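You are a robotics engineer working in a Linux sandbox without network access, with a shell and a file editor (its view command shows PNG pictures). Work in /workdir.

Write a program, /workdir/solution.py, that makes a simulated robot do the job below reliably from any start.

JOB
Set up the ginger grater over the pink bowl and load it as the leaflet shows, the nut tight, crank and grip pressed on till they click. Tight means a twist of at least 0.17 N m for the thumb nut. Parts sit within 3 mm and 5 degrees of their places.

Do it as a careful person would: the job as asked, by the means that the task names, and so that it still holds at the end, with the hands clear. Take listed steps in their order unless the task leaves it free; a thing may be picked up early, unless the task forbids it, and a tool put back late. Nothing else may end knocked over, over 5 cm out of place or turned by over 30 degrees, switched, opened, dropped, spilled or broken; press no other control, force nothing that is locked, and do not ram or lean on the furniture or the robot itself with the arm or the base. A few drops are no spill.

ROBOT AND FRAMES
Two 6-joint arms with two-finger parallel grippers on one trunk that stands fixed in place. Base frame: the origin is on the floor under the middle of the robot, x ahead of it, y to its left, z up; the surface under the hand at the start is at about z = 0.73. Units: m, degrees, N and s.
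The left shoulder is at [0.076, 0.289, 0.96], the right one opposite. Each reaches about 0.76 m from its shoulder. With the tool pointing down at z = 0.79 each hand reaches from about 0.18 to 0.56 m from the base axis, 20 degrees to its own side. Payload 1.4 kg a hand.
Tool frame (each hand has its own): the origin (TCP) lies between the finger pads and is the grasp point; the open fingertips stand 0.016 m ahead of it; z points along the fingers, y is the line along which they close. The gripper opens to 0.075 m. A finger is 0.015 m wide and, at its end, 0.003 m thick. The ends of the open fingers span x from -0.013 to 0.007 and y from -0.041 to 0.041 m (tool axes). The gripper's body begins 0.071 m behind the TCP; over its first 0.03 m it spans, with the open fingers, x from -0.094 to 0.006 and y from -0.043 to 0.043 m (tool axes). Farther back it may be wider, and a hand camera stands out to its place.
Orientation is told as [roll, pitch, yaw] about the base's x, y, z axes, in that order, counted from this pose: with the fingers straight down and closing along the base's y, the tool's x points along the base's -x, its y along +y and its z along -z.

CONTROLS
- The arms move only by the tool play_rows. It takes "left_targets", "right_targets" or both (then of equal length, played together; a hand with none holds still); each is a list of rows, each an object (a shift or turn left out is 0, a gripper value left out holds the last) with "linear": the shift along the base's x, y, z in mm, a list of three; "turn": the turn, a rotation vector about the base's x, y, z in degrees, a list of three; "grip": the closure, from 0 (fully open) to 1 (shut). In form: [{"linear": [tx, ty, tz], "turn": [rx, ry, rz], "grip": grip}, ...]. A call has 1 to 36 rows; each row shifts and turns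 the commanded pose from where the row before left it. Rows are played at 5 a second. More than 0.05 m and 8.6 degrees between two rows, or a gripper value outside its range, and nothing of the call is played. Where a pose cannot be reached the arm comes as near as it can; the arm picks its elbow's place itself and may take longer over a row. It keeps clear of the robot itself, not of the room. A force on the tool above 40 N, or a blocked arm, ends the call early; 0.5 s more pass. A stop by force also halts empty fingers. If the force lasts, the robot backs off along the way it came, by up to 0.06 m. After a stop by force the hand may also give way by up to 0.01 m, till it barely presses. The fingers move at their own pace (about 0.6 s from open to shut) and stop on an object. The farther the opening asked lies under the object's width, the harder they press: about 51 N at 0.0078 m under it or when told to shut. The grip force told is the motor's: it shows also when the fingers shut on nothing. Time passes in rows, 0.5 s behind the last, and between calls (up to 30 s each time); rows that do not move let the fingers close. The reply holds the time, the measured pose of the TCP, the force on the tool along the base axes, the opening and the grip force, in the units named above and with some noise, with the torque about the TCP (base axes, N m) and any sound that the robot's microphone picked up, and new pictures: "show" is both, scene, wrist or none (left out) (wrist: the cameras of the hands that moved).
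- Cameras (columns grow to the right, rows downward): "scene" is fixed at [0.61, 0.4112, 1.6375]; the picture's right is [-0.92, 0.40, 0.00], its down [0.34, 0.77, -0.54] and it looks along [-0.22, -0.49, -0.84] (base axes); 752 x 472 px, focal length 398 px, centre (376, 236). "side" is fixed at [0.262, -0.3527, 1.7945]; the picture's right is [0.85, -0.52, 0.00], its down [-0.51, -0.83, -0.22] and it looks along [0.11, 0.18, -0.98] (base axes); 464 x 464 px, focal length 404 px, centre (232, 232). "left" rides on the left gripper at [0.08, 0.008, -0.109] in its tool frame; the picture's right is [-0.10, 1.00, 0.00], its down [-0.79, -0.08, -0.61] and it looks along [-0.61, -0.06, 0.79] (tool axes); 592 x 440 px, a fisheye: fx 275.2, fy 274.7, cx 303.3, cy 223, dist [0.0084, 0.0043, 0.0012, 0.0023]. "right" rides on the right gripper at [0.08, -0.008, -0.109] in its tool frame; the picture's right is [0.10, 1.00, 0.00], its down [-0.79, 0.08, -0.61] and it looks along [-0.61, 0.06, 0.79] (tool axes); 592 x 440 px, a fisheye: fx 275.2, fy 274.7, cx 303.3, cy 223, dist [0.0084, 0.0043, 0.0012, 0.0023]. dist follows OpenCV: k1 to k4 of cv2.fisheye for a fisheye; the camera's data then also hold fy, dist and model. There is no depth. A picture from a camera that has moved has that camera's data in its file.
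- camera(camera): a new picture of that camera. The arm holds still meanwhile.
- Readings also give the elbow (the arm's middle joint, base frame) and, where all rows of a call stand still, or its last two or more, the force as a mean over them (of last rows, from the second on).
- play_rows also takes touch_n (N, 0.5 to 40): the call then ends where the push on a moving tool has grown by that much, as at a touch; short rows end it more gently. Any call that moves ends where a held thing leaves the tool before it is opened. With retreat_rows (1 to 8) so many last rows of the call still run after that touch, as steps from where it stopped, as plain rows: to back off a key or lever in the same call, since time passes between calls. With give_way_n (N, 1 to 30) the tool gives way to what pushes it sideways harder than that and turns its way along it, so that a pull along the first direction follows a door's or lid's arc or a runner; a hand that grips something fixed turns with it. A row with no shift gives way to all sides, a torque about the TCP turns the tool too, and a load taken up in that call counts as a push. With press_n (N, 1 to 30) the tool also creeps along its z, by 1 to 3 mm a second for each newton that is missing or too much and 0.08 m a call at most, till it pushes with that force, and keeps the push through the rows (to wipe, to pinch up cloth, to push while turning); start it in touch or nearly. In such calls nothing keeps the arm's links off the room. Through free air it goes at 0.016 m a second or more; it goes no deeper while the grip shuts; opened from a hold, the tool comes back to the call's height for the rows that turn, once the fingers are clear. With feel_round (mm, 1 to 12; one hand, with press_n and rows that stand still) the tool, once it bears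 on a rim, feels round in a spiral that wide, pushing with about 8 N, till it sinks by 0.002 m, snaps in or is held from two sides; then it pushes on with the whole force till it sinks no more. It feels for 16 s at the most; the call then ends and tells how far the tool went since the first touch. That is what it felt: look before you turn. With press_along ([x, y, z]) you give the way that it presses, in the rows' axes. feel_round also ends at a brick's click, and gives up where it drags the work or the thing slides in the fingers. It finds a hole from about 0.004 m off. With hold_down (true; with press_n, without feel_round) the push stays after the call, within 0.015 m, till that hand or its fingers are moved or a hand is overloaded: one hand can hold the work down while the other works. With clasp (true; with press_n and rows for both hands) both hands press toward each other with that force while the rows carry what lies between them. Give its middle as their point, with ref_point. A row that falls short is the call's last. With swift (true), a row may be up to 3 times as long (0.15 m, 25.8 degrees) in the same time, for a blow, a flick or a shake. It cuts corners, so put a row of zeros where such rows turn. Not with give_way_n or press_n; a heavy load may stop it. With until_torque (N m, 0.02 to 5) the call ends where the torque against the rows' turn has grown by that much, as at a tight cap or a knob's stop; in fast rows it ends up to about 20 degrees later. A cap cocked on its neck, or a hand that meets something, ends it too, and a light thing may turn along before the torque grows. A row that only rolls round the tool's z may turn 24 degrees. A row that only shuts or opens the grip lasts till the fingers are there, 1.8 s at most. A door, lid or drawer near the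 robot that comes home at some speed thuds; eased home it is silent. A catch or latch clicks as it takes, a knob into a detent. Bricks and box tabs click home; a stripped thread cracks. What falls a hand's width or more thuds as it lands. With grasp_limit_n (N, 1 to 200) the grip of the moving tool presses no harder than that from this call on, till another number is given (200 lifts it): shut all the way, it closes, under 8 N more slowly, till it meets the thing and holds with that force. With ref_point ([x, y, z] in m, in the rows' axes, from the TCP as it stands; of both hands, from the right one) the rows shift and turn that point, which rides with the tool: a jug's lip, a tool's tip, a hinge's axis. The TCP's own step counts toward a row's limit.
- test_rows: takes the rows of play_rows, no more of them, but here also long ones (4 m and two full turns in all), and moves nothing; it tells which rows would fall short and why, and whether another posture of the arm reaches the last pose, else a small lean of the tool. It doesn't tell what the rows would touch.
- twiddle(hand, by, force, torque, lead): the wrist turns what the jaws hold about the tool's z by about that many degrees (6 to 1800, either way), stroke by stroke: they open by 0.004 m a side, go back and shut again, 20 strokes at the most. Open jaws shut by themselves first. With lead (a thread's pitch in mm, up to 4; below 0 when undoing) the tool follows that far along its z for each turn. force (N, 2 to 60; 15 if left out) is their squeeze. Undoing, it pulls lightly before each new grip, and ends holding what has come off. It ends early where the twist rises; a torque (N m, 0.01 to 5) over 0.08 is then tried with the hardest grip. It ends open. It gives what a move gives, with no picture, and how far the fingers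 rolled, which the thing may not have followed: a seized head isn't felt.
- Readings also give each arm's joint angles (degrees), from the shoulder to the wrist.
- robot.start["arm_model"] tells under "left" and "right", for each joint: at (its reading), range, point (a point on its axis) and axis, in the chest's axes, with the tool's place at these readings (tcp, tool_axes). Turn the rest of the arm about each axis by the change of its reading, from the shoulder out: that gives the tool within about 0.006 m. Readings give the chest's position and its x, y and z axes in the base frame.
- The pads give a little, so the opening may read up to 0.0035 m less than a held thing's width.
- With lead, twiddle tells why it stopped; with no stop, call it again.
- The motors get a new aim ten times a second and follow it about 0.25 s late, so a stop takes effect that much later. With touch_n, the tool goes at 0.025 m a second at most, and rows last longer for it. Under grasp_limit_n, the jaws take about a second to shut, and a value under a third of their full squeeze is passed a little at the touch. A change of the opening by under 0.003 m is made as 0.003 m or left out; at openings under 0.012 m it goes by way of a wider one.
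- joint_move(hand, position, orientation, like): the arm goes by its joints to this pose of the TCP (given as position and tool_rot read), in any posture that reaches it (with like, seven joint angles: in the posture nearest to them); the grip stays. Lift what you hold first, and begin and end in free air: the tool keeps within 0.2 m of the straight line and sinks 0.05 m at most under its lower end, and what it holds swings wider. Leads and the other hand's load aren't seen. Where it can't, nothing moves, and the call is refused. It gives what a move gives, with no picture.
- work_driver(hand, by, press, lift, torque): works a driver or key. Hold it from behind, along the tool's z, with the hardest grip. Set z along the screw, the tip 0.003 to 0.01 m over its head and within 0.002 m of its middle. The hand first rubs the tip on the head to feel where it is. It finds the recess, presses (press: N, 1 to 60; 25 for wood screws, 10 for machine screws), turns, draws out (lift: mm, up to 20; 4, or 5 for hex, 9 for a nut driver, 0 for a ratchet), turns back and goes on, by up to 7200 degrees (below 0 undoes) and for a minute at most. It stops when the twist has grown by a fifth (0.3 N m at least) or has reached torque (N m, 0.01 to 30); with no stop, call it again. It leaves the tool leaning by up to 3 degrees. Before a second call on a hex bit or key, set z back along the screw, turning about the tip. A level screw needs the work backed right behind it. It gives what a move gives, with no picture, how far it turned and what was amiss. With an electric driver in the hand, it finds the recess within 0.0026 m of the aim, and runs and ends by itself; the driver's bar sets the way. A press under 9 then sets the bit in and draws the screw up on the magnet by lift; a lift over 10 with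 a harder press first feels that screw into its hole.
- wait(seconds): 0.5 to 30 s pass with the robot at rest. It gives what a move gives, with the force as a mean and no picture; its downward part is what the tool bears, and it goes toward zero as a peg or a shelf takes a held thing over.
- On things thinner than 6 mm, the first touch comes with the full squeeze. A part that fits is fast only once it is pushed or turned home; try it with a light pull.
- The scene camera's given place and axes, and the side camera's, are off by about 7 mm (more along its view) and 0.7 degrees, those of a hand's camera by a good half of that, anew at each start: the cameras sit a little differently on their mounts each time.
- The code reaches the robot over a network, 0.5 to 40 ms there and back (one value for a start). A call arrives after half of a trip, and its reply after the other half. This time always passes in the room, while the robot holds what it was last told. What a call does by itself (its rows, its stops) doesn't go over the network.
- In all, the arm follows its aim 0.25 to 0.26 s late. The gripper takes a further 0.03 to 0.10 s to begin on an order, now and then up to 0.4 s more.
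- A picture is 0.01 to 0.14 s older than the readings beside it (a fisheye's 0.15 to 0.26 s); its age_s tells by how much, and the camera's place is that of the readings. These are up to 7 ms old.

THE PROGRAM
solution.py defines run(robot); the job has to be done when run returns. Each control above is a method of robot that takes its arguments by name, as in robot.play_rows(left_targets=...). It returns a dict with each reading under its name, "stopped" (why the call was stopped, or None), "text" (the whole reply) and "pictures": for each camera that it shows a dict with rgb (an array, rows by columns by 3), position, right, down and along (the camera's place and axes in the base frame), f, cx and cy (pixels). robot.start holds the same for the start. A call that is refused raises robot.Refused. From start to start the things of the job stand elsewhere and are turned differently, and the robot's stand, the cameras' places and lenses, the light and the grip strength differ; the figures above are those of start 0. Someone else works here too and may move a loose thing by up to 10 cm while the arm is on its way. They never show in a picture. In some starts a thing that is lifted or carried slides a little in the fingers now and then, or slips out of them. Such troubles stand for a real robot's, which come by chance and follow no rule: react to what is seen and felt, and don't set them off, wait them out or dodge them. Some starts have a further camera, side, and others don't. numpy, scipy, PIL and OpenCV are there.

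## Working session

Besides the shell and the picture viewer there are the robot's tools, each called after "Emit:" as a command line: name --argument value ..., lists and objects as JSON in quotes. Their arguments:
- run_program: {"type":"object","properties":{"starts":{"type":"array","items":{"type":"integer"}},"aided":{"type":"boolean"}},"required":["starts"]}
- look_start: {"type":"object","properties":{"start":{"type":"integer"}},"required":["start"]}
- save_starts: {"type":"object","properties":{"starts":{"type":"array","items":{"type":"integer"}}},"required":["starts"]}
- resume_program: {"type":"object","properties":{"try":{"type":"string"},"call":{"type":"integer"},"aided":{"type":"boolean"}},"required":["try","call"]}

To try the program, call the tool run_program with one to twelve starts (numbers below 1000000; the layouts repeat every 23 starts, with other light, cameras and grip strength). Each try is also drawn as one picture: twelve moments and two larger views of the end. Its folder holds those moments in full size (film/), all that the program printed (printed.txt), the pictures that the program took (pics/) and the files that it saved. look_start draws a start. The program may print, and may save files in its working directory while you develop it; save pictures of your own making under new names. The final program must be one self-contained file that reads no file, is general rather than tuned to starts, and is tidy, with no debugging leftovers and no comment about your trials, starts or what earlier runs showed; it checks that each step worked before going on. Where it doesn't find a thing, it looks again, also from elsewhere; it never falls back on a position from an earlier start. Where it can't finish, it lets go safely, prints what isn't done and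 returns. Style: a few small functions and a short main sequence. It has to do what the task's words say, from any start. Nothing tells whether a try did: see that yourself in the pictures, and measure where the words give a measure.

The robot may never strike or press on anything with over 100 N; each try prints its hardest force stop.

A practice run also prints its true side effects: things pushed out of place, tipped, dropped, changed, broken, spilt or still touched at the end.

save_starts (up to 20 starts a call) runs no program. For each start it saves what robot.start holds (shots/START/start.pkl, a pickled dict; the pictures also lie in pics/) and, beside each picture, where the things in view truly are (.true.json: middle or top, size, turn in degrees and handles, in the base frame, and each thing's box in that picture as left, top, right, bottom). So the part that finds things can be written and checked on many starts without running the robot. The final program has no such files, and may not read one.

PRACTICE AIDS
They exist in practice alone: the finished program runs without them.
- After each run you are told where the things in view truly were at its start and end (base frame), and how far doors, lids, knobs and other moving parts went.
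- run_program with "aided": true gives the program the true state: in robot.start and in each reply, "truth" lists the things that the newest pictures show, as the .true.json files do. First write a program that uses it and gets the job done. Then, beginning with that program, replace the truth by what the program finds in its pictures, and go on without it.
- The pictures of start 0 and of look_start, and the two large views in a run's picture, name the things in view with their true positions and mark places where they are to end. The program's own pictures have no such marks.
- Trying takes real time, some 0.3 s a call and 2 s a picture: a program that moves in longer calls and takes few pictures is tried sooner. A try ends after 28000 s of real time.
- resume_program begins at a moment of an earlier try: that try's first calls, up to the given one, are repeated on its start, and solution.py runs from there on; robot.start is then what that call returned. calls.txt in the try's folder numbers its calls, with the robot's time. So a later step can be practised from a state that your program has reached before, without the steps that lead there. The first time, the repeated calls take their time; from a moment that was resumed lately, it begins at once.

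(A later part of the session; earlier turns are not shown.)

```bash
cd /workdir; ./L 040 | grep -v "grp" | tail -70
```

```text
 537 see r crank 0.91 94 d [0. 0.2 0. 0. -0.1 0.2] sd 1.52 err [3.3 2.7 1.5]
 540 see l drum 0.86 80 d [0.7 0. 1. 0. 0.1 -0.] sd 1.81 err [-1.1 3.9 0.5]
 542 see l drum 0.81 96 d [-0.6 -0.2 0.6 -0.2 -0. 0.1] sd 1.36 err [-1.1 3.9 0.4]
 544 see l drum 0.84 101 d [0.4 0.5 0. -0.3 -0. -0.1] sd 1.15 err [-1.1 4. 0.4]
 558 slid 10.42 of 15 F 13.01
 558 miss [-1.3 -0.9 -3.7 -0.6 -0.7 0.1]
 559 miss [-1.3 -0.8 -2.8 -0.7 -0.6 -0.3]
 561 see r drum 0.78 62 d [1.5 -1. -0.1 1. 1. -0.1] sd 2.22 err [-0.9 4.6 3.8]
 561 see r crank 0.85 89 d [-0. 0.2 -0.2 -0. -0.2 0.1] sd 0.42 err [0.8 5.6 1.6]
 561 > frame_mouth right crank _
 562 see l drum 0.80 98 d [-3.6 -0.3 -1.5 0.1 -0.2 0.2] sd 2.34 err [-0.8 3.8 1.9]
 562 see l crank 0.88 17 d [-1.9 2.5 1. -4.4 0.5 1.5] sd 1.72 err [-0.5 4.3 4.]
 562 SNAP over cpu 3.28 t 758.00
 562 > enter right crank _ 7.90
 565 see l drum 0.77 82 d [-0.2 0. -0.5 -0. -0.1 -0.] sd 0.67 err [-0.7 3.7 1.6]
 565 see l crank 0.66 7 d [-0.4 -0. 0.5 -0.1 -0.2 -0.4] sd 3.97 err [-0.9 3.7 3.8]
 566 see r drum 0.61 48 d [0.4 -0.1 0.3 -0.1 0.3 0.] sd 0.94 err [-0.8 3.6 1.7]
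 566 see r crank 0.82 93 d [1.2 -1. -0.8 3.3 -1. -1.4] sd 3.71 err [-0.4 3.9 2.]
 569 see l drum 0.78 89 d [-0.2 0.1 -0.3 0. -0. -0.] sd 0.49 err [-0.8 3.6 1.1]
 569 see l crank 0.71 8 d [0.1 -0.1 -0. -0. 0. -0.] sd 1.12 err [-0.4 3.4 2.6]
 570 see r drum 0.69 52 d [0.1 0.2 0.1 -0.4 0.1 0.] sd 0.94 err [-0.8 3.6 1.2]
 570 see r crank 0.84 97 d [0.1 -0.2 -0. 0.2 -0.1 -0.1] sd 0.49 err [-0.3 3.5 2.5]
 572 miss [-0.3 -0.7 14.3 0. -0.3 -0.2]
 574 slid 7.55 of 6.38 F 6.56
 574 miss [-0.9 -0.1 6.8 0. -0.2 -0.3]
 575 miss [-1. 0.3 6.7 0.1 -0.2 -0.2]
 580 slid 6.25 of 10.69 F 7.74
 581 see l drum 0.79 92 d [-0.1 0.1 -0.2 -0. -0.1 -0.] sd 0.42 err [-0.8 3.5 1.1]
 581 see l crank 0.67 8 d [0.3 -0.3 -0.1 -0. -0. -0.] sd 1.21 err [-1.7 5.9 2.7]
 582 see r drum 0.86 42 d [0.3 0.1 0.3 0.1 -0. -0.] sd 1.02 err [-0.8 3.5 1.1]
 582 see r crank 0.82 91 d [0. 0. -0. 0. -0. -0.1] sd 0.34 err [-1.8 5.6 2.5]
 582 miss [-1.5 0.1 1. -0.9 -0. -0.7]
 582 SNAP in cpu 6.58 t 774.20
 582 END cpu 6.58
```

```bash
cd /workdir/dev; cat > ../src/78_crank.py <<'E'
# ---------------------------------------------------------------- the crank and its grip

def back_drum(arm, seat):
    """Takes hold of the drum and keeps it pushed into the housing."""
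    drum, way = seat.thing, -seat.pose[:3, 2]
    take_hold(arm, drum, *best_grasp(arm, drum, DRUM, 28 * way))
    drive({arm: arm.read})
    slide(arm, way, 20, 6)
    drive({arm: arm.read + arm.strain(arm.read, 3 * way)})
    drum.put(seat.host, seat.place, spread(0.6, 0.6, 1.5, 1, 1, 3))
    seat.host.loosen(spread(0.7, 1))


def press_crank(arm, crank):
    """Presses the hub on with the fingertips, while the other hand pushes back, till it clicks."""
    world, way = arm.world, -crank.pose[:3, 2]
    touch, _ = best_grasp(arm, crank, HUB_PRESS, 25 * way)
    set_jaws(arm, 0)
    travel(arm, arm.joints_for(crank.pose @ shift(z=35) @ touch))
    for height in (15, 0, -3):
        look(arm, world.housing, crank)
        glide(arm, crank.pose @ shift(z=height) @ touch)
    settle(arm, crank.pose @ shift(z=-3) @ touch)
    slide(arm, way, 15, 2)
    starts, world.sounds = {each: each.read for each in world.arms}, ""
    for force in range(4, 36, 2):
        pushes = {arm: force * way, arm.other: -(force + 4) * way}
        drive({each: start + each.strain(start, pushes[each]) for each, start in starts.items()}, 0.1)
        if "click" in world.sounds:
            break
    drive({arm: starts[arm], arm.other: starts[arm.other] + arm.other.strain(starts[arm.other], -3 * way)}, 0.15)
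    glide(arm, shift(*-40 * way) @ arm.pose)
    if "click" not in world.sounds:
        raise Setback("the crank does not click")


E
python3 - <<'E'
from sub import *
sub('50','if found.merit < 0.75 and not company and not thing.fitted:','if found.merit < 0.75 and not company and thing.parent in (world, camera.parent):')
E
cat > m4.py <<'E'
_dr=drive
def drive(aims,*a,**k):
    _dr(aims,*a,**k)
    if len(aims)==2:
        w=next(iter(aims)).world; log(*[x for b in w.arms for x in (b.pose[:3,3],wrench(b)[:3],np.array(w.reply[b.side+'_contact_force']))])
@harness
def run(robot):
    w=begin(robot); S=seats(w); th=w.crank; seat=S[th]; a=w.right
    let_go(a,seat.host); confirm(th,seat); seat.miss; snap(w,'on')
    press_crank(a,th); confirm(th,seat); seat.miss; snap(w,'pressed')
    th=w.grip; seat=S[th]; fetch(th,seat.costs); bring(a,th,seat); snap(w,'over'); enter(a,th,seat,seat.depth-6)
    slide(a,-seat.pose[:3,2],seat.miss[2]+4,3); watch(th,seat,w.arms); seat.miss; snap(w,'in')
E
python3 build.py m4 '040*' in
```

```text
resume /workdir/runs/040_start14 call 582
```

Emit:
resume_program --try "040_start14" --call 582 --aided true

```text
start 14: the program ran to its end; ended at 823 s after 40 calls; force stops 0; side effects: rotary drum is still touched; picture: runs/041_start14/film.png
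truly, at the start (base frame, m): grater base middle [0.378, 0.079, 0.745], turned -89.0 degrees; catch bowl middle [0.455, 0.298, 0.76], turned 96.0 degrees; grater column middle [0.229, 0.131, 0.765], turned 26.0 degrees; drum housing middle [0.314, -0.349, 0.778], turned -145.0 degrees; grating drum middle [0.242, 0.312, 0.764], turned 93.0 degrees; feed hopper middle [0.411, -0.251, 0.758], turned 25.0 degrees; ginger chunk middle [0.385, 0.429, 0.748], turned 81.0 degrees; ginger chunk middle [0.425, 0.52, 0.748], turned -131.0 degrees; pusher middle [0.416, -0.51, 0.764], turned -77.0 degrees; thumb nut middle [0.31, -0.095, 0.739], turned -9.0 degrees; grater crank middle [0.502, -0.07, 0.74], turned 125.0 degrees; crank grip middle [0.209, -0.234, 0.742], turned 64.0 degrees; drum cradle middle [0.242, 0.321, 0.742], turned -87.0 degrees; leaflet middle [0.693, 0.051, 0.863], turned -89.0 degrees
truly, at the end (base frame, m): grater base middle [0.378, 0.079, 0.745], turned -89.0 degrees; catch bowl middle [0.379, 0.118, 0.774], turned 62.0 degrees; grater column middle [0.368, 0.018, 0.779], turned -89.0 degrees; drum housing middle [0.378, 0.023, 0.845], turned -89.0 degrees; grating drum middle [0.378, 0.026, 0.848], turned 70.0 degrees; feed hopper middle [0.411, -0.251, 0.758], turned 25.0 degrees; ginger chunk middle [0.385, 0.429, 0.748], turned 81.0 degrees; ginger chunk middle [0.425, 0.52, 0.748], turned -131.0 degrees; pusher middle [0.416, -0.51, 0.764], turned -77.0 degrees; thumb nut middle [0.328, 0.018, 0.76], turned 20.0 degrees; grater crank middle [0.405, -0.033, 0.844], turned 1.0 degrees; crank grip middle [0.209, -0.234, 0.742], turned 64.0 degrees; drum cradle middle [0.242, 0.321, 0.742], turned -86.0 degrees; leaflet middle [0.693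, 0.051, 0.863], turned -89.0 degrees
CRASH Setback('the crank does not click')
```

```bash
cd /workdir; ./L 041 | grep -v "grp\|see l" | head -100
```

```text
 584 > let_go right drum
 587 > confirm crank _
 587 miss [-0.6 0.7 3.2 -1.2 -0.1 -0.6]
 589 see r drum 0.82 43 d [-1.3 0.1 -1.5 -0.1 -0.4 -0.] sd 1.41 err [-0.9 3.5 0.8]
 589 see r crank 0.74 74 d [0.9 -1.7 -1.2 0.9 -1.1 -0.7] sd 1.85 err [0.7 3.5 -0.4]
 589 miss [0.3 -4. 2.6 0.5 -1.3 -0.6]
 589 SNAP on cpu 1.53 t 778.60
 589 > press_crank right crank
 593 see r housing 0.86 139 d [-1.6 0.5 -1.1 -1.1 0.1 -0.3] sd 2.66 err [-0.5 4.3 0.6]
 593 see r crank 0.31 16 d [0. 0.5 0. -0. 0.1 0.5] sd 1.66 err [1. 3.9 -0.8]
 595 see r housing 0.83 155 d [-1.7 -0.3 -0.3 -0.2 -0.2 -0.1] sd 1.17 err [-0.5 4.4 0.5]
 595 see r crank 0.27 12 d [-0.2 0.2 -0.1 -0. -0.1 0.1] sd 1.67 err [1. 3.9 -1.1]
 597 see r housing 0.86 160 d [0.1 1.3 0.4 -0. 0. -0.2] sd 0.95 err [-0.5 4.4 0.5]
 597 see r crank 0.22 9 d [0. 1.3 0.1 -0.1 0.1 0.1] sd 1.65 err [1. 4. -1.1]
 604 slid 8.93 of 15 F 6.92
 605 [374. 86.4 850.5] [-1.7 -7.5 2.8] [-0.4 5.4 -0.6] [377.6 -47.9 847.5] [0.7 4.4 0.3] [-0.2 -2.9 -0.1]
 606 [374.4 85.7 851.3] [-4.2 -10.5 0.6] [-0.3 6.4 -2.1] [377. -47.9 847.6] [0.8 6.6 0.6] [-0.3 -3.8 -0.5]
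 607 [374.2 85.6 851.2] [-2.5 -11.1 3.] [-0.1 7.9 -0.5] [376.9 -47.6 847.9] [0.4 8.5 0.1] [1.7 -5.5 -1.]
 608 [374.2 85.2 851.7] [-3.9 -14.1 1.9] [-0.8 9.9 -0.2] [376.2 -47.7 847.6] [1.8 10.5 0.2] [1.9 -6. -0.3]
 609 [373.7 84.9 851.6] [-2.4 -14.9 3.7] [-0.8 12.6 -1.] [376.1 -47.4 847.6] [1.4 12.4 0.1] [-1.5 -9.6 -0.3]
 610 [373.8 84.7 851.7] [-2.6 -16.3 4.8] [-1.2 12.7 0.5] [375.9 -46.7 847.7] [-0.5 14.5 -0.8] [-1.1 -11.6 -0.5]
 611 [373.8 84.2 851.7] [-4.1 -18.4 4.7] [0. 15.5 -0.6] [375.5 -46.4 847.8] [0.1 16.2 -1.] [-0.1 -12.2 -0.4]
 612 !! play_rows None heard: snap
 612 [373.9 83.8 852.1] [-5.2 -21. 3.6] [-1. 17. -1.2] [375.1 -45.4 847.6] [-0.6 16.5 2.3] [0.4 -14.6 -0.4]
 613 [373.7 83.5 852.9] [-3.6 -22.7 2.9] [0.9 17.8 -1.5] [374.6 -45.1 847.8] [-0.8 18.9 0.7] [0.8 -16.5 -1.6]
 614 [373.9 82.7 853.6] [-5.5 -24.9 1.6] [1.3 19.5 -1.5] [374.2 -45. 848.2] [-0.9 21.1 0.] [0.5 -18.1 -1.9]
 615 [374. 82.2 853.8] [-3.5 -25. 3.6] [2.5 21.3 -1.7] [373.9 -44.9 848.1] [-0.1 23.1 -0.1] [0.7 -18.1 -2.]
 616 [374. 81.8 854.1] [-3.9 -26.8 3.6] [-0.6 23.1 0.] [373.7 -44.8 848.2] [0.2 24.7 0.6] [0.7 -20.6 -1.4]
 617 [374.1 81.4 854.6] [-3.7 -28. 4.4] [0.6 24.4 -0.9] [373.5 -44.4 848.3] [-0.4 26.8 -0.2] [-0.2 -23. -1.2]
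 618 [374.4 81.1 855.7] [-3.9 -30.3 3.6] [1.9 24.2 -3.4] [372.9 -44.3 848.4] [1.2 28. 1.3] [0.4 -24.5 -0.1]
 619 [375.4 80.5 857.1] [-6.7 -33.8 1.4] [-0.6 25.1 -2.9] [372.6 -44.4 848.3] [0.4 30.7 0.2] [-0.1 -26. -1.4]
 620 [374.7 79.8 856.9] [-3.4 -33. 3.3] [1. 28.2 -1.3] [372.1 -44.3 847.9] [0.3 32.2 1.6] [-0.7 -28.5 -0.6]
 621 [374.4 85.9 852.4] [-3.9 -4. 2.4] [-0.9 1. 0.2] [376.9 -49. 846.9] [2. 1.3 -0.1] [1.2 0.5 -2.4]
 622 SETBACK the crank does not click
 622 CRASH the crank does not click
 622 END cpu 4.25
```

```bash
cd /workdir/dev; python3 - <<'E'
from sub import *
sub('50','''        self.world.doubt[self.slot] = self.world.doubt[:, self.slot] = 0
        self.loosen(doubt)''','''        self.world.doubt[self.slot] = self.world.doubt[:, self.slot] = 0
        self.world.doubt[self.slot, self.slot] = doubt''')
sub('50','self.chance, self.reply, self.sounds = np.random.default_rng(0), robot.start, ""','self.chance, self.reply, self.clicked = np.random.default_rng(0), robot.start, False')
sub('60','world.sounds += reply["text"]','world.clicked |= "snap" in reply["text"] or "click" in reply["text"]')
sub('78','starts, world.sounds = {each: each.read for each in world.arms}, ""','starts = {each: each.read for each in world.arms}')
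sub('78','if "click" in world.sounds:','if world.clicked:')
sub('78','if "click" not in world.sounds:','if not world.clicked:')
sub('78','range(4, 36, 2)','range(5, 39, 3)')
E
cat > m4.py <<'E'
@harness
def run(robot):
    w=begin(robot); S=seats(w); th=w.crank; seat=S[th]; a=w.right
    w.drum.put(w.housing,S[w.drum].place,spread(.5,.5,1.5,1,1,3))
    let_go(a,seat.host); confirm(th,seat); seat.miss; snap(w,'on')
    press_crank(a,th); confirm(th,seat); seat.miss; log(_miss(S[w.drum])); snap(w,'pressed')
    th=w.grip; seat=S[th]; fetch(th,seat.costs); bring(a,th,seat); snap(w,'over'); enter(a,th,seat,seat.depth-6)
    slide(a,-seat.pose[:3,2],seat.miss[2]+4,3); watch(th,seat,w.arms); seat.miss; snap(w,'in')
E
python3 build.py m4 '040*' in
```

```text
resume /workdir/runs/040_start14 call 582
```

Emit:
resume_program --try "040_start14" --call 582 --aided true

```text
start 14: the program ran to its end; ended at 893 s after 103 calls; force stops 0; side effects: rotary drum is still touched; rotary grip is still touched; picture: runs/042_start14/film.png
truly, at the start (base frame, m): grater base middle [0.378, 0.079, 0.745], turned -89.0 degrees; catch bowl middle [0.455, 0.298, 0.76], turned 96.0 degrees; grater column middle [0.229, 0.131, 0.765], turned 26.0 degrees; drum housing middle [0.314, -0.349, 0.778], turned -145.0 degrees; grating drum middle [0.242, 0.312, 0.764], turned 93.0 degrees; feed hopper middle [0.411, -0.251, 0.758], turned 25.0 degrees; ginger chunk middle [0.385, 0.429, 0.748], turned 81.0 degrees; ginger chunk middle [0.425, 0.52, 0.748], turned -131.0 degrees; pusher middle [0.416, -0.51, 0.764], turned -77.0 degrees; thumb nut middle [0.31, -0.095, 0.739], turned -9.0 degrees; grater crank middle [0.502, -0.07, 0.74], turned 125.0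 degrees; crank grip middle [0.209, -0.234, 0.742], turned 64.0 degrees; drum cradle middle [0.242, 0.321, 0.742], turned -87.0 degrees; leaflet middle [0.693, 0.051, 0.863], turned -89.0 degrees
truly, at the end (base frame, m): grater base middle [0.378, 0.079, 0.745], turned -89.0 degrees; catch bowl middle [0.379, 0.118, 0.774], turned 62.0 degrees; grater column middle [0.368, 0.018, 0.779], turned -89.0 degrees; drum housing middle [0.378, 0.024, 0.844], turned -89.0 degrees; grating drum middle [0.378, 0.027, 0.847], turned 1.0 degrees; feed hopper middle [0.411, -0.251, 0.758], turned 25.0 degrees; ginger chunk middle [0.385, 0.429, 0.748], turned 81.0 degrees; ginger chunk middle [0.425, 0.52, 0.748], turned -131.0 degrees; pusher middle [0.416, -0.51, 0.764], turned -77.0 degrees; thumb nut middle [0.328, 0.018, 0.76], turned 20.0 degrees; grater crank middle [0.406, -0.032, 0.845], turned 2.0 degrees; crank grip middle [0.434, -0.048, 0.842], turned 179.0 degrees; leaflet middle [0.693, 0.051, 0.863], turned -89.0 degrees; drum cradle middle [0.242, 0.321, 0.742], turned -86.0 degrees
```

```bash
cd /workdir; ./L 042 | grep -v "grp\|see l\|scan" | cut -c1-100 | head -80
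```

```text
 584 > let_go right drum
 587 > confirm crank _
 587 miss [-0.5 -1.4 3.9 -1.2 0.3 -0.3]
 589 see r drum 0.73 25 d [-1. 1.1 -1.7 -0.2 -0.5 -0.1] sd 1.41 err [-0.9 3.1 2.]
 589 see r crank 0.87 94 d [-0. -1. -4.1 0.7 -0.9 -0.2] sd 3.23 err [0. 3.4 2.8]
 589 miss [-0.1 -0.2 2.4 0.3 -0.8 -4.4]
 589 SNAP on cpu 1.84 t 778.60
 589 > press_crank right crank
 593 see r housing 0.89 143 d [-0.9 0.7 -0.4 -0.9 0.3 -0.2] sd 2.29 err [-0.5 4.2 0.3]
 593 see r crank 0.75 73 d [-0.2 -0.4 -1.2 0.3 -0.1 -0.3] sd 1.12 err [0.1 4.5 2.]
 595 see r housing 0.84 153 d [-1.8 -1.3 -0.3 -0.1 -0.1 -0.] sd 1.15 err [-0.6 4.3 0.2]
 595 see r crank 0.62 57 d [0.2 0. -0.2 0.1 0. -0.] sd 0.80 err [0.1 4.3 2.]
 597 see r housing 0.86 168 d [-0.7 -0. -0.1 -0.1 -0.1 -0.1] sd 0.85 err [-0.7 4.3 0.2]
 597 see r crank 0.70 55 d [-0.1 0.2 -0.5 0.1 -0. -0.1] sd 0.72 err [-0. 4.4 2.]
 604 slid 7.98 of 15 F 7.73
 610 !! play_rows None heard: snap
 612 > confirm crank _
 612 miss [-0. -0.1 2. 0.6 -0.8 -4.5]
 614 see r drum 0.62 6 d [0. -0.1 0. 0. 0. 0.] sd 1.53 err [-1.1 3.5 1.6]
 614 see r crank 0.74 59 d [-0.1 -0.1 -3.3 0.2 -0.4 -1.] sd 3.45 err [0.6 3.7 1.7]
 614 miss [-0.1 -0. 0.6 0.1 -0.4 -3.1]
 614 [-0.3 -0.3 -0.5 -0.1 -0. 1.]
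 614 SNAP pressed cpu 5.27 t 810.20
 614 > fetch grip _
 614 > inspect grip
 617 see r grip 0.80 57 d [-0.4 -1.5 -1.5 0.6 -0. -0.4] sd 5.48 err [2.6 -1.5 0.4]
 617 > find grip
 617 > pick right grip [-8.9 0. 11.4 115.7 -0. 137.9] 25
 621 see r grip 0.80 51 d [-2. 1.2 0.2 -0. -0.2 0.3] sd 3.86 err [2.6 -1.4 0.4]
 623 see r grip 0.77 57 d [-0.3 0.3 0.8 -0.1 0. 0.1] sd 1.26 err [2.7 -1.4 0.4]
 625 see r grip 0.72 59 d [0.1 0. 0. 0.1 0.1 0.] sd 1.09 err [2.7 -1.4 0.4]
 631 see r grip 0.72 45 d [0.1 0.2 -1.2 -0.4 0.1 0.] sd 1.88 err [2.2 0.1 1.]
 631 > set_down right grip [428. -361.9 741.9 -74.4 64. 76.3]
 634 see r grip 0.66 41 d [0. -0. -0.1 0. 0.1 -0.] sd 0.95 err [2.9 3.5 0.8]
 637 slid 0.20 of 25 F 3.17
 637 > let_go right _
 640 > inspect grip
 643 see r pusher 0.91 196 d [4.3 -0.4 2.7 0.4 -0. 0.5] sd 4.68 err [7.6 1.6 0.5]
 643 see r pusher 0.92 198 d [0.1 0. 0.3 0.1 0.2 -0.1] sd 0.56 err [7.5 1.7 0.5]
 643 see r grip 0.75 59 d [0.7 -7.4 -2.5 0.9 0.2 0.] sd 8.95 err [4.4 2. 0.3]
 643 see r grip 0.75 59 d [0.5 -0.1 0.2 0.1 0.1 0.] sd 0.86 err [4.4 2.1 0.3]
 643 > find grip
 643 > pick right grip [-8.5 0. 16.1 147.4 -0. 103.2] 25
 647 see r grip 0.82 56 d [1.3 -3.4 0. 0.1 -0.2 -0.6] sd 3.54 err [4.7 2.2 0.2]
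 649 see r grip 0.76 59 d [0.4 1.2 -1.1 0.1 0. 0.2] sd 1.24 err [4.8 2.2 0.2]
 651 see r grip 0.79 69 d [0.4 0. -1.4 0.1 -0. 0.] sd 0.99 err [5. 2.1 0.2]
 659 see r grip 0.81 61 d [0.3 -0.6 -0.3 0.3 0. -0.] sd 1.86 err [5.7 0.8 0.2]
 662 see r crank 0.65 43 d [-0.1 -0.1 -2. 0.1 -0.3 -0.7] sd 2.05 err [0.3 3.5 1.4]
 662 see r grip 0.68 49 d [-0.3 0. 0.6 -0. -0.2 -0.] sd 0.67 err [1.6 5.1 1.]
 662 > frame_mouth right grip _
 663 SNAP over cpu 13.54 t 877.20
 663 > enter right grip _ 10
 667 see r crank 0.55 38 d [0.2 0.1 -0.4 -0.1 -0.2 -0.4] sd 1.18 err [0.4 3.2 1.4]
 667 see r grip 0.72 52 d [-0.3 -0. 0.5 0. -0.2 -0.] sd 0.57 err [2.2 5. 0.6]
 671 see r crank 0.50 32 d [0.3 -0.4 -0.1 -0. -0.2 -0.3] sd 0.97 err [0.4 3. 1.5]
 671 see r grip 0.76 56 d [-0.3 -0. 0.4 -0. 0. -0.] sd 0.50 err [2.6 4.9 1.]
 673 miss [0.7 0.7 16.6 0. 0. 0.2]
 676 slid 6.77 of 6.56 F 6.88
 676 miss [0.8 -0.5 9.8 0.1 -0.1 0.1]
 677 miss [1.2 -0.7 10.2 0.1 -0.2 -0.1]
 683 slid 12.40 of 14.22 F 3.28
 685 see r crank 0.55 47 d [0.9 0.4 -1.3 0.1 -0. 0.] sd 1.10 err [-0.6 3. 1.4]
 685 see r grip 0.75 53 d [-0.2 -0. 0.3 0. -0. -0.] sd 0.43 err [1.3 6.2 0.4]
 685 miss [2.1 -0.6 -1.4 0. -0.8 -0.4]
 685 SNAP in cpu 15.83 t 892.30
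 685 END cpu 15.83
```

```bash
cd /workdir/dev; cat >> ../src/78_crank.py <<'E'
def clamp_grip(arm, grip):
    """Squeezes the grip home with the jaws across it and the crank."""
    take_hold(arm, grip, *best_grasp(arm, grip, GRIP_CLAMP))
    let_go(arm)
    if not arm.world.clicked:
        raise Setback("the grip does not click")


def crank_angle(world):
    """Finds how the drum is turned. Tells how far it has to go on clockwise till the crank hangs down."""
    arm, drum, crank = world.right, world.drum, world.crank
    point_camera(arm, crank.pose[:3, 3], [crank], crank.pose[:3, :2].T, 170)
    view = photograph(arm)
    observe(view, world.housing, world.column, world.base)
    group = [(t.shape, inv(crank.pose) @ t.pose) for t in (crank, world.grip) if t.fitted]
    guesses = {angle: inv(view.camera.pose) @ drum.pose @ turn("z", angle) @ crank.place for angle in range(-180, 180, 6)}
    merits = {angle: fit(view, group, guess, spread(2, 2, 2, 1, 1, 2), guess).merit for angle, guess in guesses.items()}
    drum.put(world.housing, drum.place @ turn("z", max(merits, key=merits.get)), spread(0.5, 0.5, 1.5, 0.5, 0.5, 5))
    if observe(view, crank).score < SEEN:
        raise Setback("the crank is not seen on its shaft")
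    return -yaw_of(inv(crank.pose) @ turn("y", 90)) * -1


E
python3 - <<'E'
from sub import *
sub('30','[(52, pinch((0, 0, 7), bite=7, lean=90))]','[(47, pinch((0, 0, 9), bite=6, lean=90))]')
sub('75','def let_go(arm, parent):','def let_go(arm, parent=None):')
sub('78','return -yaw_of(inv(crank.pose) @ turn("y", 90)) * -1','return yaw_of(inv(crank.pose) @ turn("y", 90))')
E
cat > m4.py <<'E'
@harness
def run(robot):
    w=begin(robot); S=seats(w); th=w.grip; seat=S[th]; a=w.right; L=w.left
    let_go(a,seat.host); confirm(th,seat); seat.miss; snap(w,'on')
    clamp_grip(a,th); confirm(th,seat); seat.miss; snap(w,'pressed')
    log('angle',crank_angle(w)); let_go(L); 
    for i in range(4):
        ang=crank_angle(w); log('angle',ang,[t['centre'] for t in _D.now if t['name']=='crank grip'])
        if abs(ang)<2: break
        take_hold(L,w.drum,*best_grasp(L,w.drum,DRUM,-28*w.drum.pose[:3,2])); twist(L,w.drum.pose,np.clip(ang,-30,30),0,4); let_go(L)
    snap(w,'down')
E
python3 build.py m4 '042*' in
```

```text
resume /workdir/runs/042_start14 call 685
```

Emit:
resume_program --try "042_start14" --call 685 --aided true

```text
start 14: the program ran to its end; ended at 951 s after 51 calls; force stops 0; side effects: none; picture: runs/043_start14/film.png
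truly, at the start (base frame, m): grater base middle [0.378, 0.079, 0.745], turned -89.0 degrees; catch bowl middle [0.455, 0.298, 0.76], turned 96.0 degrees; grater column middle [0.229, 0.131, 0.765], turned 26.0 degrees; drum housing middle [0.314, -0.349, 0.778], turned -145.0 degrees; grating drum middle [0.242, 0.312, 0.764], turned 93.0 degrees; feed hopper middle [0.411, -0.251, 0.758], turned 25.0 degrees; ginger chunk middle [0.385, 0.429, 0.748], turned 81.0 degrees; ginger chunk middle [0.425, 0.52, 0.748], turned -131.0 degrees; pusher middle [0.416, -0.51, 0.764], turned -77.0 degrees; thumb nut middle [0.31, -0.095, 0.739], turned -9.0 degrees; grater crank middle [0.502, -0.07, 0.74], turned 125.0 degrees; crank grip middle [0.209, -0.234, 0.742], turned 64.0 degrees; drum cradle middle [0.242, 0.321, 0.742], turned -87.0 degrees; leaflet middle [0.693, 0.051, 0.863], turned -89.0 degrees
truly, at the end (base frame, m): grater base middle [0.378, 0.079, 0.745], turned -89.0 degrees; catch bowl middle [0.379, 0.118, 0.774], turned 62.0 degrees; grater column middle [0.368, 0.018, 0.779], turned -89.0 degrees; drum housing middle [0.378, 0.024, 0.844], turned -89.0 degrees; grating drum middle [0.378, 0.028, 0.847], turned -179.0 degrees; feed hopper middle [0.411, -0.251, 0.758], turned 25.0 degrees; ginger chunk middle [0.385, 0.429, 0.748], turned 81.0 degrees; ginger chunk middle [0.425, 0.52, 0.748], turned -131.0 degrees; pusher middle [0.416, -0.51, 0.764], turned -77.0 degrees; thumb nut middle [0.328, 0.018, 0.76], turned 20.0 degrees; grater crank middle [0.379, -0.032, 0.821], turned -175.0 degrees; crank grip middle [0.378, -0.047, 0.792], turned 1.0 degrees; drum cradle middle [0.242, 0.321, 0.742], turned -86.0 degrees; leaflet middle [0.693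, 0.051, 0.863], turned -89.0 degrees
```

```bash
cd /workdir; ./L 043 | grep -v "grp\|scan" | cut -c1-100 | head -80
```

```text
 687 > let_go right crank
 690 > confirm grip _
 690 miss [0.3 -2.2 1.3 -0.6 -0.7 -90.3]
 691 see l crank 0.83 16 d [-0.4 -0.5 0.3 -0.1 -0. -0.2] sd 1.07 err [0.2 2.8 1.3]
 691 see l grip 0.88 14 d [-0.3 -0.1 3.2 0.4 -0.3 -0.] sd 4.16 err [0.8 1.4 2.8]
 692 see r crank 0.69 51 d [1.6 0. -0.5 -0. -0.1 0.1] sd 1.32 err [0.2 2.7 1.2]
 692 see r grip 0.74 51 d [-0.1 0.6 0.7 0.6 0.3 0.1] sd 3.07 err [0.9 0.8 2.8]
 692 miss [-0.2 0. 4.6 0.5 0.1 -0.]
 692 SNAP on cpu 1.23 t 896.70
 692 > clamp_grip right grip
 696 see r grip 0.76 39 d [-0.7 -2.8 -1.7 0.6 -0.1 -0.4] sd 4.57 err [0.9 1. 2.7]
 698 see r grip 0.75 45 d [1.2 -0.8 1. 0.3 -0.4 0.1] sd 1.42 err [1. 0.9 2.7]
 700 see r grip 0.70 48 d [-0.2 -1. -1. 0.4 -0.3 -0.] sd 1.15 err [0.9 1.1 2.6]
 704 !! play_rows None heard: snap
 704 > let_go right
 707 > confirm grip _
 707 miss [-0.1 -0. 4.3 0.9 -0. -0.]
 708 see l crank 0.81 15 d [-0.1 -0.5 0.1 -0.1 -0. -0.1] sd 1.12 err [0.2 3.6 2.]
 708 see l grip 0.87 14 d [0.1 0. 1.1 -0.5 0.2 -0.] sd 4.17 err [1.1 -0.9 2.7]
 709 see r crank 0.71 69 d [0.4 0.2 3. -0.6 0.6 0.] sd 1.96 err [0.3 3.3 2.]
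 709 see r grip 0.79 43 d [-0.5 -0.1 -5.1 -0.1 -0.1 -0.1] sd 2.72 err [0.6 3.5 2.5]
 709 miss [-0.2 -0.2 0.5 -0.3 -0.1 0.]
 709 SNAP pressed cpu 4.41 t 919.70
 712 see r crank 0.82 88 d [0.5 0.4 -2.2 0.2 -0.2 -0.5] sd 2.22 err [0.1 4.7 1.6]
 712 angle -85.17
 712 > let_go left
 717 see r crank 0.87 57 d [-0.7 0.4 -0.9 -0.1 -0.2 2.8] sd 1.92 err [-0.3 3.3 1.8]
 717 angle 14.20 ((0.37 -0.05 0.79))
 720 see l drum 0.88 88 d [0.9 0.1 1.3 0.1 0.1 -0.1] sd 1.52 err [-1.6 4.9 1.6]
 722 see l drum 0.90 114 d [-0.4 1.1 0.2 0.1 0. 0.1] sd 1.34 err [-1.6 4.8 1.6]
 724 see l drum 0.86 113 d [0. 0.6 -0.4 0.2 0. 0.] sd 1.17 err [-1.6 4.6 1.6]
 731 > let_go left
 736 see r crank 0.86 67 d [0.4 0.1 -0.1 -0.1 0.1 0.8] sd 1.81 err [-0.9 4.7 1.5]
 736 angle 1.53 ((0.38 -0.05 0.79))
 736 SNAP down cpu 11.60 t 951.10
 736 END cpu 11.60
```

```bash
cd /workdir/dev; python3 - <<'E'
from sub import *
sub('50','and t.kind is not CRADLE]','and t.kind not in (CRADLE, HOPPER)]')
sub('80','shift(13.5, 0, -5.8), 61.8)','shift(13.5, 0, -5.8), 61.8, short=40)')
sub('80','shift(-13.5, 0, -5.8), 61.8)','shift(-13.5, 0, -5.8), 61.8, short=40)')
E
cat > m4.py <<'E'
@harness
def run(robot):
    w=begin(robot); S=seats(w)
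    for th in (w.hopper,w.ginger,w.second_ginger,w.pusher):
        if th.fitted: continue
        seat=S[th]; a=fetch(th,seat.costs)
        if th.kind is GINGER:
            bring(a,th,seat); enter(a,th,seat,seat.depth-8); slide(a,-seat.pose[:3,2],seat.miss[2]-seat.short+1,1); seat.miss; let_go(a,seat.host); th.put(seat.host,seat.place,spread(2,2,.5,3,3,0))
            watch(th,seat,w.arms); seat.miss
        else:
            insert(a,th,seat); let_go(a,seat.host); confirm(th,seat)
        snap(w,th.name)
    for a in w.arms: rest(a)
E
python3 build.py m4 '043*' down
```

```text
resume /workdir/runs/043_start14 call 736
```

Emit:
resume_program --try "043_start14" --call 736 --aided true

```text
start 14: the program ran to its end; ended at 1190 s after 184 calls; force stops 0; side effects: none; picture: runs/044_start14/film.png
truly, at the start (base frame, m): grater base middle [0.378, 0.079, 0.745], turned -89.0 degrees; catch bowl middle [0.455, 0.298, 0.76], turned 96.0 degrees; grater column middle [0.229, 0.131, 0.765], turned 26.0 degrees; drum housing middle [0.314, -0.349, 0.778], turned -145.0 degrees; grating drum middle [0.242, 0.312, 0.764], turned 93.0 degrees; feed hopper middle [0.411, -0.251, 0.758], turned 25.0 degrees; ginger chunk middle [0.385, 0.429, 0.748], turned 81.0 degrees; ginger chunk middle [0.425, 0.52, 0.748], turned -131.0 degrees; pusher middle [0.416, -0.51, 0.764], turned -77.0 degrees; thumb nut middle [0.31, -0.095, 0.739], turned -9.0 degrees; grater crank middle [0.502, -0.07, 0.74], turned 125.0 degrees; crank grip middle [0.209, -0.234, 0.742], turned 64.0 degrees; drum cradle middle [0.242, 0.321, 0.742], turned -87.0 degrees; leaflet middle [0.693, 0.051, 0.863], turned -89.0 degrees
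truly, at the end (base frame, m): grater base middle [0.378, 0.079, 0.745], turned -89.0 degrees; catch bowl middle [0.379, 0.118, 0.774], turned 62.0 degrees; grater column middle [0.368, 0.018, 0.779], turned -89.0 degrees; drum housing middle [0.378, 0.024, 0.844], turned -88.0 degrees; grating drum middle [0.378, 0.029, 0.847], turned -178.0 degrees; feed hopper middle [0.379, 0.026, 0.907], turned 92.0 degrees; ginger chunk middle [0.377, 0.038, 0.89], turned -7.0 degrees; ginger chunk middle [0.377, 0.012, 0.89], turned 142.0 degrees; pusher middle [0.379, 0.027, 0.942], turned 92.0 degrees; thumb nut middle [0.328, 0.018, 0.76], turned 20.0 degrees; grater crank middle [0.378, -0.031, 0.821], turned -175.0 degrees; crank grip middle [0.377, -0.047, 0.792], turned 2.0 degrees; drum cradle middle [0.242, 0.321, 0.742], turned -86.0 degrees
```

```bash
cd /workdir; ./S 044 | cut -c1-100 | head -80
```

```text
 738 > fetch hopper _
 738 > inspect hopper
 741 > pick right hopper [0. 2.7 51.5 116.4 116.4 -20.5] 64.00
 759 > enter right hopper _ 5.40
 769 miss [-0.5 -0.9 12.6 -0.2 0. 0.1]
 771 slid 8.92 of 7.16 F -7.44
 771 miss [-0.8 -0.3 3.6 -0.1 0.2 0.2]
 772 miss [-0.6 -0.1 4. -0.1 0.3 0.2]
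 778 slid 4.99 of 8.03 F 0.86
 778 miss [-1. 0.3 -1. -0.1 0.3 0.4]
 778 > let_go right housing
 781 miss [-2.7 0.3 -0.3 -0.3 0.3 0.5]
 783 SNAP hopper cpu 12.78 t 1006.40
 783 > fetch ginger _
 783 > inspect ginger
 787 > pick left ginger [0.9 -1.5 40.8 -85.6 -148.2 -7.5] 22.80
 806 > enter left ginger _ 53.80
 816 miss [0.3 -0.3 60.1 -0.2 -0. 0.]
 818 slid 7.32 of 6.31 F -2.17
 818 miss [0.6 -0.3 52.8 -0.2 -0.1 0.]
 819 miss [0.6 -0.5 52.4 -0.2 -0.1 0.]
 825 slid 12.79 of 13.39 F -0.71
 825 miss [0.4 -0.8 39.6 -0.2 -0.1 0.]
 825 > let_go left hopper
 830 miss [1. -1.1 0.1 1.2 1.9 -0.]
 830 SNAP ginger cpu 22.63 t 1063.40
 830 > fetch second_ginger _
 830 > inspect second_ginger
 834 > pick left second_ginger [0.9 -1.5 40.8 -85.6 -148.2 -7.5] 22.80
 851 > enter left second_ginger _ 53.80
 861 miss [0.3 0.5 62.4 0.2 -0. 0.1]
 863 slid 8.78 of 8.56 F -3.87
 863 miss [0.2 -0.1 53.6 0.1 0. 0.]
 864 miss [0.2 -0.1 53.7 0.1 0. -0.1]
 868 slid 16.26 of 14.67 F -3.83
 868 miss [-0.8 -0.8 37.4 -0.1 0.2 -0.1]
 868 > let_go left hopper
 873 miss [-0.4 -0.7 0. 1.4 0.4 -0.]
 873 SNAP second_ginger cpu 32.72 t 1118.10
 873 > fetch pusher _
 873 > inspect pusher
 876 > pick right pusher [4.5 -0. 46.8 173.9 -0. -46.6] 27.20
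 893 > enter right pusher _ 17.80
 903 miss [0.6 0.2 27.8 0. -0.1 -0.2]
 906 slid 13.25 of 10.05 F 0.11
 906 miss [0.6 0.4 14.6 -0.3 0. -0.1]
 907 miss [-0.1 0.7 13.3 -0.2 0.2 -0.1]
 913 slid 15.75 of 17.31 F -1.01
 913 miss [-0.3 1.8 -2.4 0.3 0.5 -0.1]
 913 > let_go right hopper
 916 miss [1.4 0.8 -1.4 0.1 0.5 -0.1]
 918 SNAP pusher cpu 44.39 t 1180.80
 920 END cpu 44.45
```

```bash
cd /workdir; ./L 044 | grep -E "^ (78[23]|829|830|87[23]|91[78]) see" | cut -c1-60; ls runs/044*/film | tail -4; python3 -c "
import cv2
im=cv2.imread('runs/044_start14/film.png'); print(im.shape); h=im.shape[0]; cv2.imwrite('v/a.png',im[int(h*.55):])"
```

```text
 782 see l housing 0.51 120 d [-0.3 0.1 0.3 -0.1 -0.1 0.5] s
 782 see l hopper 0.88 76 d [0.5 0.1 -0.5 0.1 0.1 0.2] sd 0.
 783 see r housing 0.42 112 d [0.6 -1.5 1. -0.1 -0. 0.] sd 1
 783 see r hopper 0.68 117 d [-0.3 0.3 0.4 -0.3 0.2 -0.] sd 
 829 see l hopper 0.91 129 d [0.6 0.3 0.7 0.1 -0. 0.1] sd 1.
 829 see l ginger 0.69 24 d [1.1 -1.3 0.6 1.2 2.3 0.] sd 2.0
 830 see r hopper 0.58 83 d [0.3 -0.2 0.4 0. -0.1 0.2] sd 0.
 830 see r ginger 0.18 8 d [0.2 -0.1 -0.1 0.2 0.1 0.] sd 1.3
 872 see l hopper 0.91 146 d [-0.8 0.3 -0.1 0.1 -0.1 0.] sd 
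 872 see l second_ginger 0.68 24 d [-0.4 -0.8 0.3 1.6 0.5 -0
 873 see r hopper 0.62 91 d [-0.3 -0. 0.2 0.2 -0.4 0.2] sd 0
 873 see r second_ginger 0.18 7 d [0.3 -0.2 -0.3 -0.2 0.7 -0
 917 see l hopper 0.61 67 d [1.1 -1.3 -0.5 -0.1 -0. 0.3] sd 
 917 see l pusher 0.63 185 d [-1.6 0.9 -2.1 0.2 0.2 0.] sd 0
 918 see r hopper 0.76 67 d [-1.1 -0.8 -0.2 0.1 0.1 -0.6] sd
 918 see r pusher 0.69 132 d [-0. 0.6 -0.4 0.1 0.5 -0.3] sd 
08_1100s.png
09_1158s.png
10_1158s.png
11_1190s.png
(1000, 1280, 3)
```

View /workdir/v/a.png

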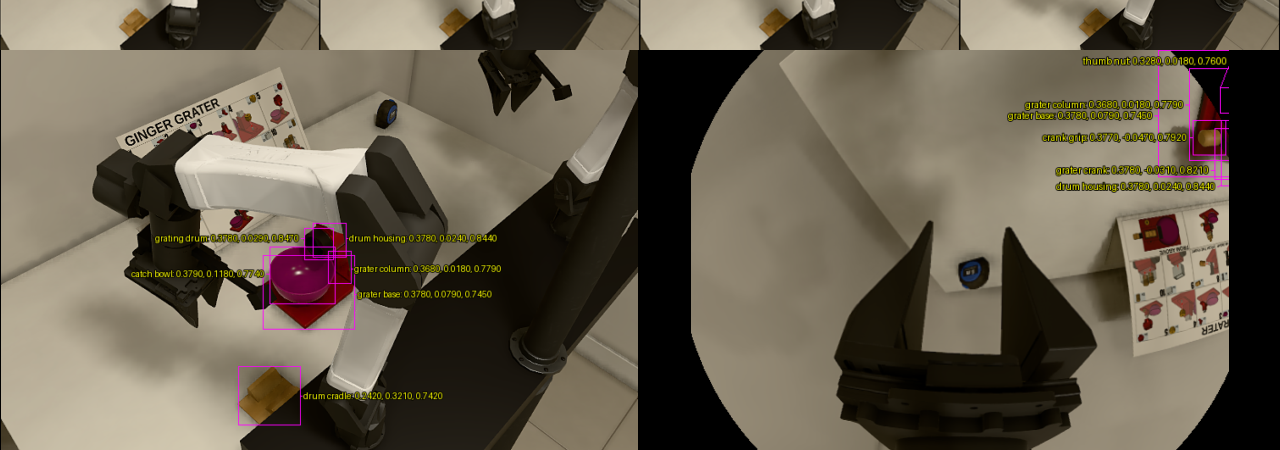

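```bash
cd /workdir/dev; python3 - <<'E'
from sub import *
sub('80','shift(13.5, 0, -5.8), 61.8, short=40)','shift(13.5, 0, -7), 63, short=40)')
sub('80','shift(-13.5, 0, -5.8), 61.8, short=40)','shift(-13.5, 0, -7), 63, short=40)')
sub('80','shift(z=30.2), 25.8','shift(z=29), 27')
E
cat > t_site.py <<'E'
exec(open('t_dbg.py').read())
from multiprocessing import Pool
w=world(14); w.table=np.array([(200,-550),(650,-450),(650,400),(200,500.)]); S=seats(w)
def pickable(th,lim): return ((th.kind.rests[0]@th.kind.folds[:,None]@th.kind.grasps)[...,2,2]<-np.cos(np.radians(lim)))&(abs((th.kind.rests[0]@th.kind.folds[:,None]@th.kind.grasps)[...,2,1])<.2)
def f(p):
    for t in w.things: t.known=0
    w.base.put(w,on_table(*p),spread(0)); w.base.known=2; out={}
    for th,seat in S.items():
        ok=pickable(th,15 if th is w.drum else 45).any(0)
        out[th.name[:4]]=min(seat.costs(a)[ok].min() for a in w.arms)
        if th is w.nut: out['arc']=max(np.ptp(free_arc(a,th,seat.pose,NUT.grasps[UPRIGHT][0])) for a in w.arms)
        th.put(seat.host,seat.place,spread(0)); th.known=2
        way=-w.drum.pose[:3,2]
        if th is w.drum: out['back']=grasp_costs(w.left,th,[th.pose],(0,0,0),16,28*way).min()
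        if th is w.crank: out['hub']=grasp_costs(w.right,th,[th.pose],(0,0,0),16,-25*way,HUB_PRESS).min()
        if th is w.grip: out['clam']=grasp_costs(w.right,th,[th.pose],(0,0,0),16,kind=GRIP_CLAMP).min()
    return out
X=range(300,501,40); Y=range(150,-151,-50); A=(-135,-120,-105,-90,-75,-60)
P=list(itertools.product(X,Y,A)); R=dict(zip(P,Pool(2).map(f,P))); pickle.dump(R,open('/tmp/site.pkl','wb'))
for a in A:
    print('yaw',a,list(Y))
    for x in X:
        row=[]
        for y in Y:
            o=dict(R[x,y,a]); arc=o.pop('arc'); k=max(o,key=o.get); row.append(f'{k:4s} {min(o[k],99):2.0f}/{arc:<3d}' if o[k]>6 else f'     {o[k]:2.0f}/{arc:<3d}')
        print(x,'|'.join(row))
E
OMP_NUM_THREADS=1 python3 t_site.py
```

```text
yaw -135 [150, 100, 50, 0, -50, -100, -150]
300 hub  99/40 |hub  99/40 |hub  99/40 |hub  99/40 |hub  99/40 |hub  99/40 |hub  99/40 
340 ging 99/90 |hub  99/130|hub  99/130|hub  99/125|hub  99/120|ging 99/115|drum 99/110
380 ging 99/50 |ging 99/125|hub  99/125|ging 99/120|ging 99/115|drum 99/110|drum 99/100
420 ging 99/40 |ging 99/120|ging 99/120|ging 99/115|drum 99/110|drum 99/105|drum 99/95 
460 ging 99/45 |ging 99/45 |ging 99/115|drum 99/110|drum 99/105|drum 99/100|drum 99/95 
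500 drum 99/45 |drum 99/40 |ging 99/60 |drum 99/105|drum 99/100|drum 99/95 |drum 99/90 
yaw -120 [150, 100, 50, 0, -50, -100, -150]
300 ging 99/45 |ging 99/45 |ging 99/45 |ging 99/45 |ging 99/45 |ging 99/45 |drum 99/45 
340 ging 99/115|ging 99/115|ging 99/110|ging 99/110|ging 99/105|ging 99/95 |ging 99/90 
380 ging 99/75 |ging 99/110|ging 99/105|ging 99/100|ging 99/95 |ging 99/90 |drum 99/85 
420 ging 99/40 |ging 99/105|ging 99/100|ging 99/95 |ging 99/90 |drum 99/85 |drum 99/80 
460 ging 99/25 |ging 99/65 |ging 99/100|drum 99/95 |drum 99/90 |drum 99/80 |drum 99/75 
500 cran 99/30 |ging 99/25 |drum 99/85 |drum 99/90 |drum 99/85 |drum 99/80 |drum 99/70 
yaw -105 [150, 100, 50, 0, -50, -100, -150]
300 ging 99/40 |ging 99/40 |ging 99/40 |ging 99/40 |ging 99/40 |ging 99/40 |drum 99/40 
340 ging 99/100|ging 99/95 |ging 99/95 |ging 99/90 |ging 99/85 |ging 99/75 |drum 99/70 
380 ging 99/95 |ging 99/90 |ging 99/90 |ging 99/85 |ging 99/80 |drum 99/70 |drum 99/65 
420 ging 99/55 |ging 99/90 |ging 99/85 |ging 99/80 |ging 99/75 |drum 99/70 |drum 99/60 
460 ging 99/40 |ging 99/85 |ging 99/80 |ging 99/75 |ging 99/70 |drum 99/65 |drum 99/55 
500 cran 99/35 |ging 99/40 |ging 99/75 |drum 99/70 |drum 99/65 |drum 99/60 |drum 99/55 
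yaw -90 [150, 100, 50, 0, -50, -100, -150]
300 ging 99/40 |ging 99/40 |ging 99/40 |ging 99/40 |ging 99/40 |ging 99/40 |drum 99/40 
340 ging 99/80 |ging 99/80 |ging 99/75 |ging 99/80 |ging 99/85 |ging 99/60 |drum 99/50 
380 ging 99/80 |ging 99/75 |ging 99/70 |ging 99/75 |ging 99/80 |drum 99/55 |drum 99/45 
420 ging 99/65 |ging 99/70 |ging 99/70 |ging 99/70 |ging 99/55 |drum 99/50 |drum 99/40 
460 cran 99/55 |ging 99/65 |ging 99/65 |ging 99/60 |drum 99/50 |drum 99/45 |drum 99/40 
500 cran 99/50 |cran 99/55 |ging 99/60 |drum 99/55 |drum 99/50 |drum 99/45 |drum 99/35 
yaw -75 [150, 100, 50, 0, -50, -100, -150]
300 ging 99/90 |ging 99/90 |ging 99/95 |ging 99/100|ging 99/100|ging 99/45 |drum 99/35 
340 ging 99/80 |ging 99/85 |ging 99/90 |ging 99/95 |ging 99/85 |ging 99/40 |drum 99/30 
380 ging 99/75 |ging 99/80 |ging 99/85 |ging 99/90 |ging 99/45 |drum 99/35 |drum 99/25 
420 clam 99/75 |ging 99/80 |ging 99/80 |ging 99/70 |ging 99/40 |drum 99/30 |drum 99/25 
460 cran 99/70 |clam 99/75 |ging 99/80 |ging 99/40 |drum 99/35 |drum 99/30 |drum 99/25 
500 cran 99/65 |cran 99/70 |drum 99/40 |drum 99/35 |drum 99/30 |drum 99/25 |drum 99/25 
yaw -60 [150, 100, 50, 0, -50, -100, -150]
300 ging 99/100|ging 99/105|ging 99/110|ging 99/110|ging 99/115|ging 99/30 |drum 99/40 
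340 ging 99/95 |ging 99/100|ging 99/105|ging 99/110|ging 99/50 |ging 99/30 |drum 99/40 
380 clam 99/90 |ging 99/95 |ging 99/100|ging 99/95 |ging 99/25 |drum 99/35 |drum 99/40 
420 cran 99/85 |clam 99/90 |ging 99/95 |ging 99/40 |ging 99/25 |drum 99/35 |drum 99/40 
460 cran 99/85 |cran 99/90 |cran 99/50 |nut  99/25 |drum 99/30 |drum 99/35 |drum 99/45 
500 cran 99/80 |cran 99/45 |cran 99/25 |drum 99/25 |drum 99/30 |drum 99/35 |drum 99/45 
```

```bash
cd /workdir/dev; sed -i 's/short=40)/short=42)/' ../src/80_job.py; sed -i 's/^X=.*/X=range(320,481,40); Y=range(150,-101,-50); A=(-125,-110,-95,-80)/; s/\/{arc:<3d}//g' t_site.py; OMP_NUM_THREADS=1 python3 t_site.py; cat > t_lay.py <<'E'
exec(open('t_dbg.py').read())
def draw(w,i,extra=(),S=.27):
    im=np.full((200,330,3),255,np.uint8); f=lambda p:np.c_[165-p[:,1]*S,222-p[:,0]*S].astype(np.int32)
    cv2.polylines(im,[cv2.convexHull(f(w.table))],True,(200,200,200))
    for t in layouts.truth(i):
        if t['name'] not in _NAMES.values() or t['name']=='leaflet':
            cv2.fillPoly(im,[f(at(on_table(*np.array(t['centre'][:2])*1000,t['yaw']),np.array([(1,1,0),(1,-1,0),(-1,-1,0),(-1,1,0)])*t['size']*500))],(255,200,150))
    for t in w.things:
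        cv2.polylines(im,[cv2.convexHull(f(at(t.pose,t.shape.corners)))],True,(0,140,0) if t is w.cradle else (0,0,200))
        if t not in (w.base,w.cradle): cv2.putText(im,t.name[:3],tuple(f(t.middle[None]+(0,30,0))[0].tolist()),0,.33,(0,0,0))
    for P,c in [(w.base.pose,(0,0,200))]+[(P,(255,0,0)) for P in extra]:
        cv2.polylines(im,[cv2.convexHull(f(at(P,BASE.shape.corners)))],True,c)
        for q in f(at(P,[(60,30,0),(60,-52,0)])): cv2.circle(im,tuple(q.tolist()),2,c,-1)
    cv2.drawMarker(im,tuple(f(np.array([(380,50)]))[0].tolist()),(0,0,0),0,6)
    cv2.putText(im,str(i),(2,14),0,.5,(0,0,0)); im[0]=0; im[:,0]=0; return im
def full(i):
    w=world(i); w.table=np.vstack([at(t.pose,t.shape.corners)[:,:2] for t in w.things if t.known]); return w
if __name__=='__main__': sheet([draw(full(i),i) for i in range(23)],4)
E
python3 t_lay.py
```

```text
yaw -125 [150, 100, 50, 0, -50, -100]
320       6|hub  99|hub   8|      5|      5|      5
360       5|      5|      5|      5|      5|      5
400       5|      5|      6|      5|      5|drum 99
440       5|      5|      6|      6|drum 99|drum 99
480 cran 99|seco  6|seco  6|drum 99|drum 99|drum 99
yaw -110 [150, 100, 50, 0, -50, -100]
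320       5|      5|      5|      5|      5|      5
360       5|      5|      5|      5|      5|      5
400       5|      5|      6|      5|      5|      5
440       5|      6|      6|      6|      5|drum 99
480 cran 99|ging  6|seco  6|drum 99|drum 99|drum 99
yaw -95 [150, 100, 50, 0, -50, -100]
320       5|      5|      5|      5|      5|      5
360       5|      5|      5|      5|      5|      5
400       5|      5|      6|      5|      5|drum 99
440       6|      6|seco  6|seco  6|drum 99|drum 99
480 cran 99|seco  6|ging  8|seco  8|drum 99|drum 99
yaw -80 [150, 100, 50, 0, -50, -100]
320       5|      5|      5|      5|      5|      5
360       5|      5|      6|      5|      5|      5
400       5|      5|      6|      6|      5|drum 99
440 cran 99|      6|ging  6|seco  6|drum 99|drum 99
480 cran 99|cran 99|ging  7|drum 99|drum 99|drum 99
```

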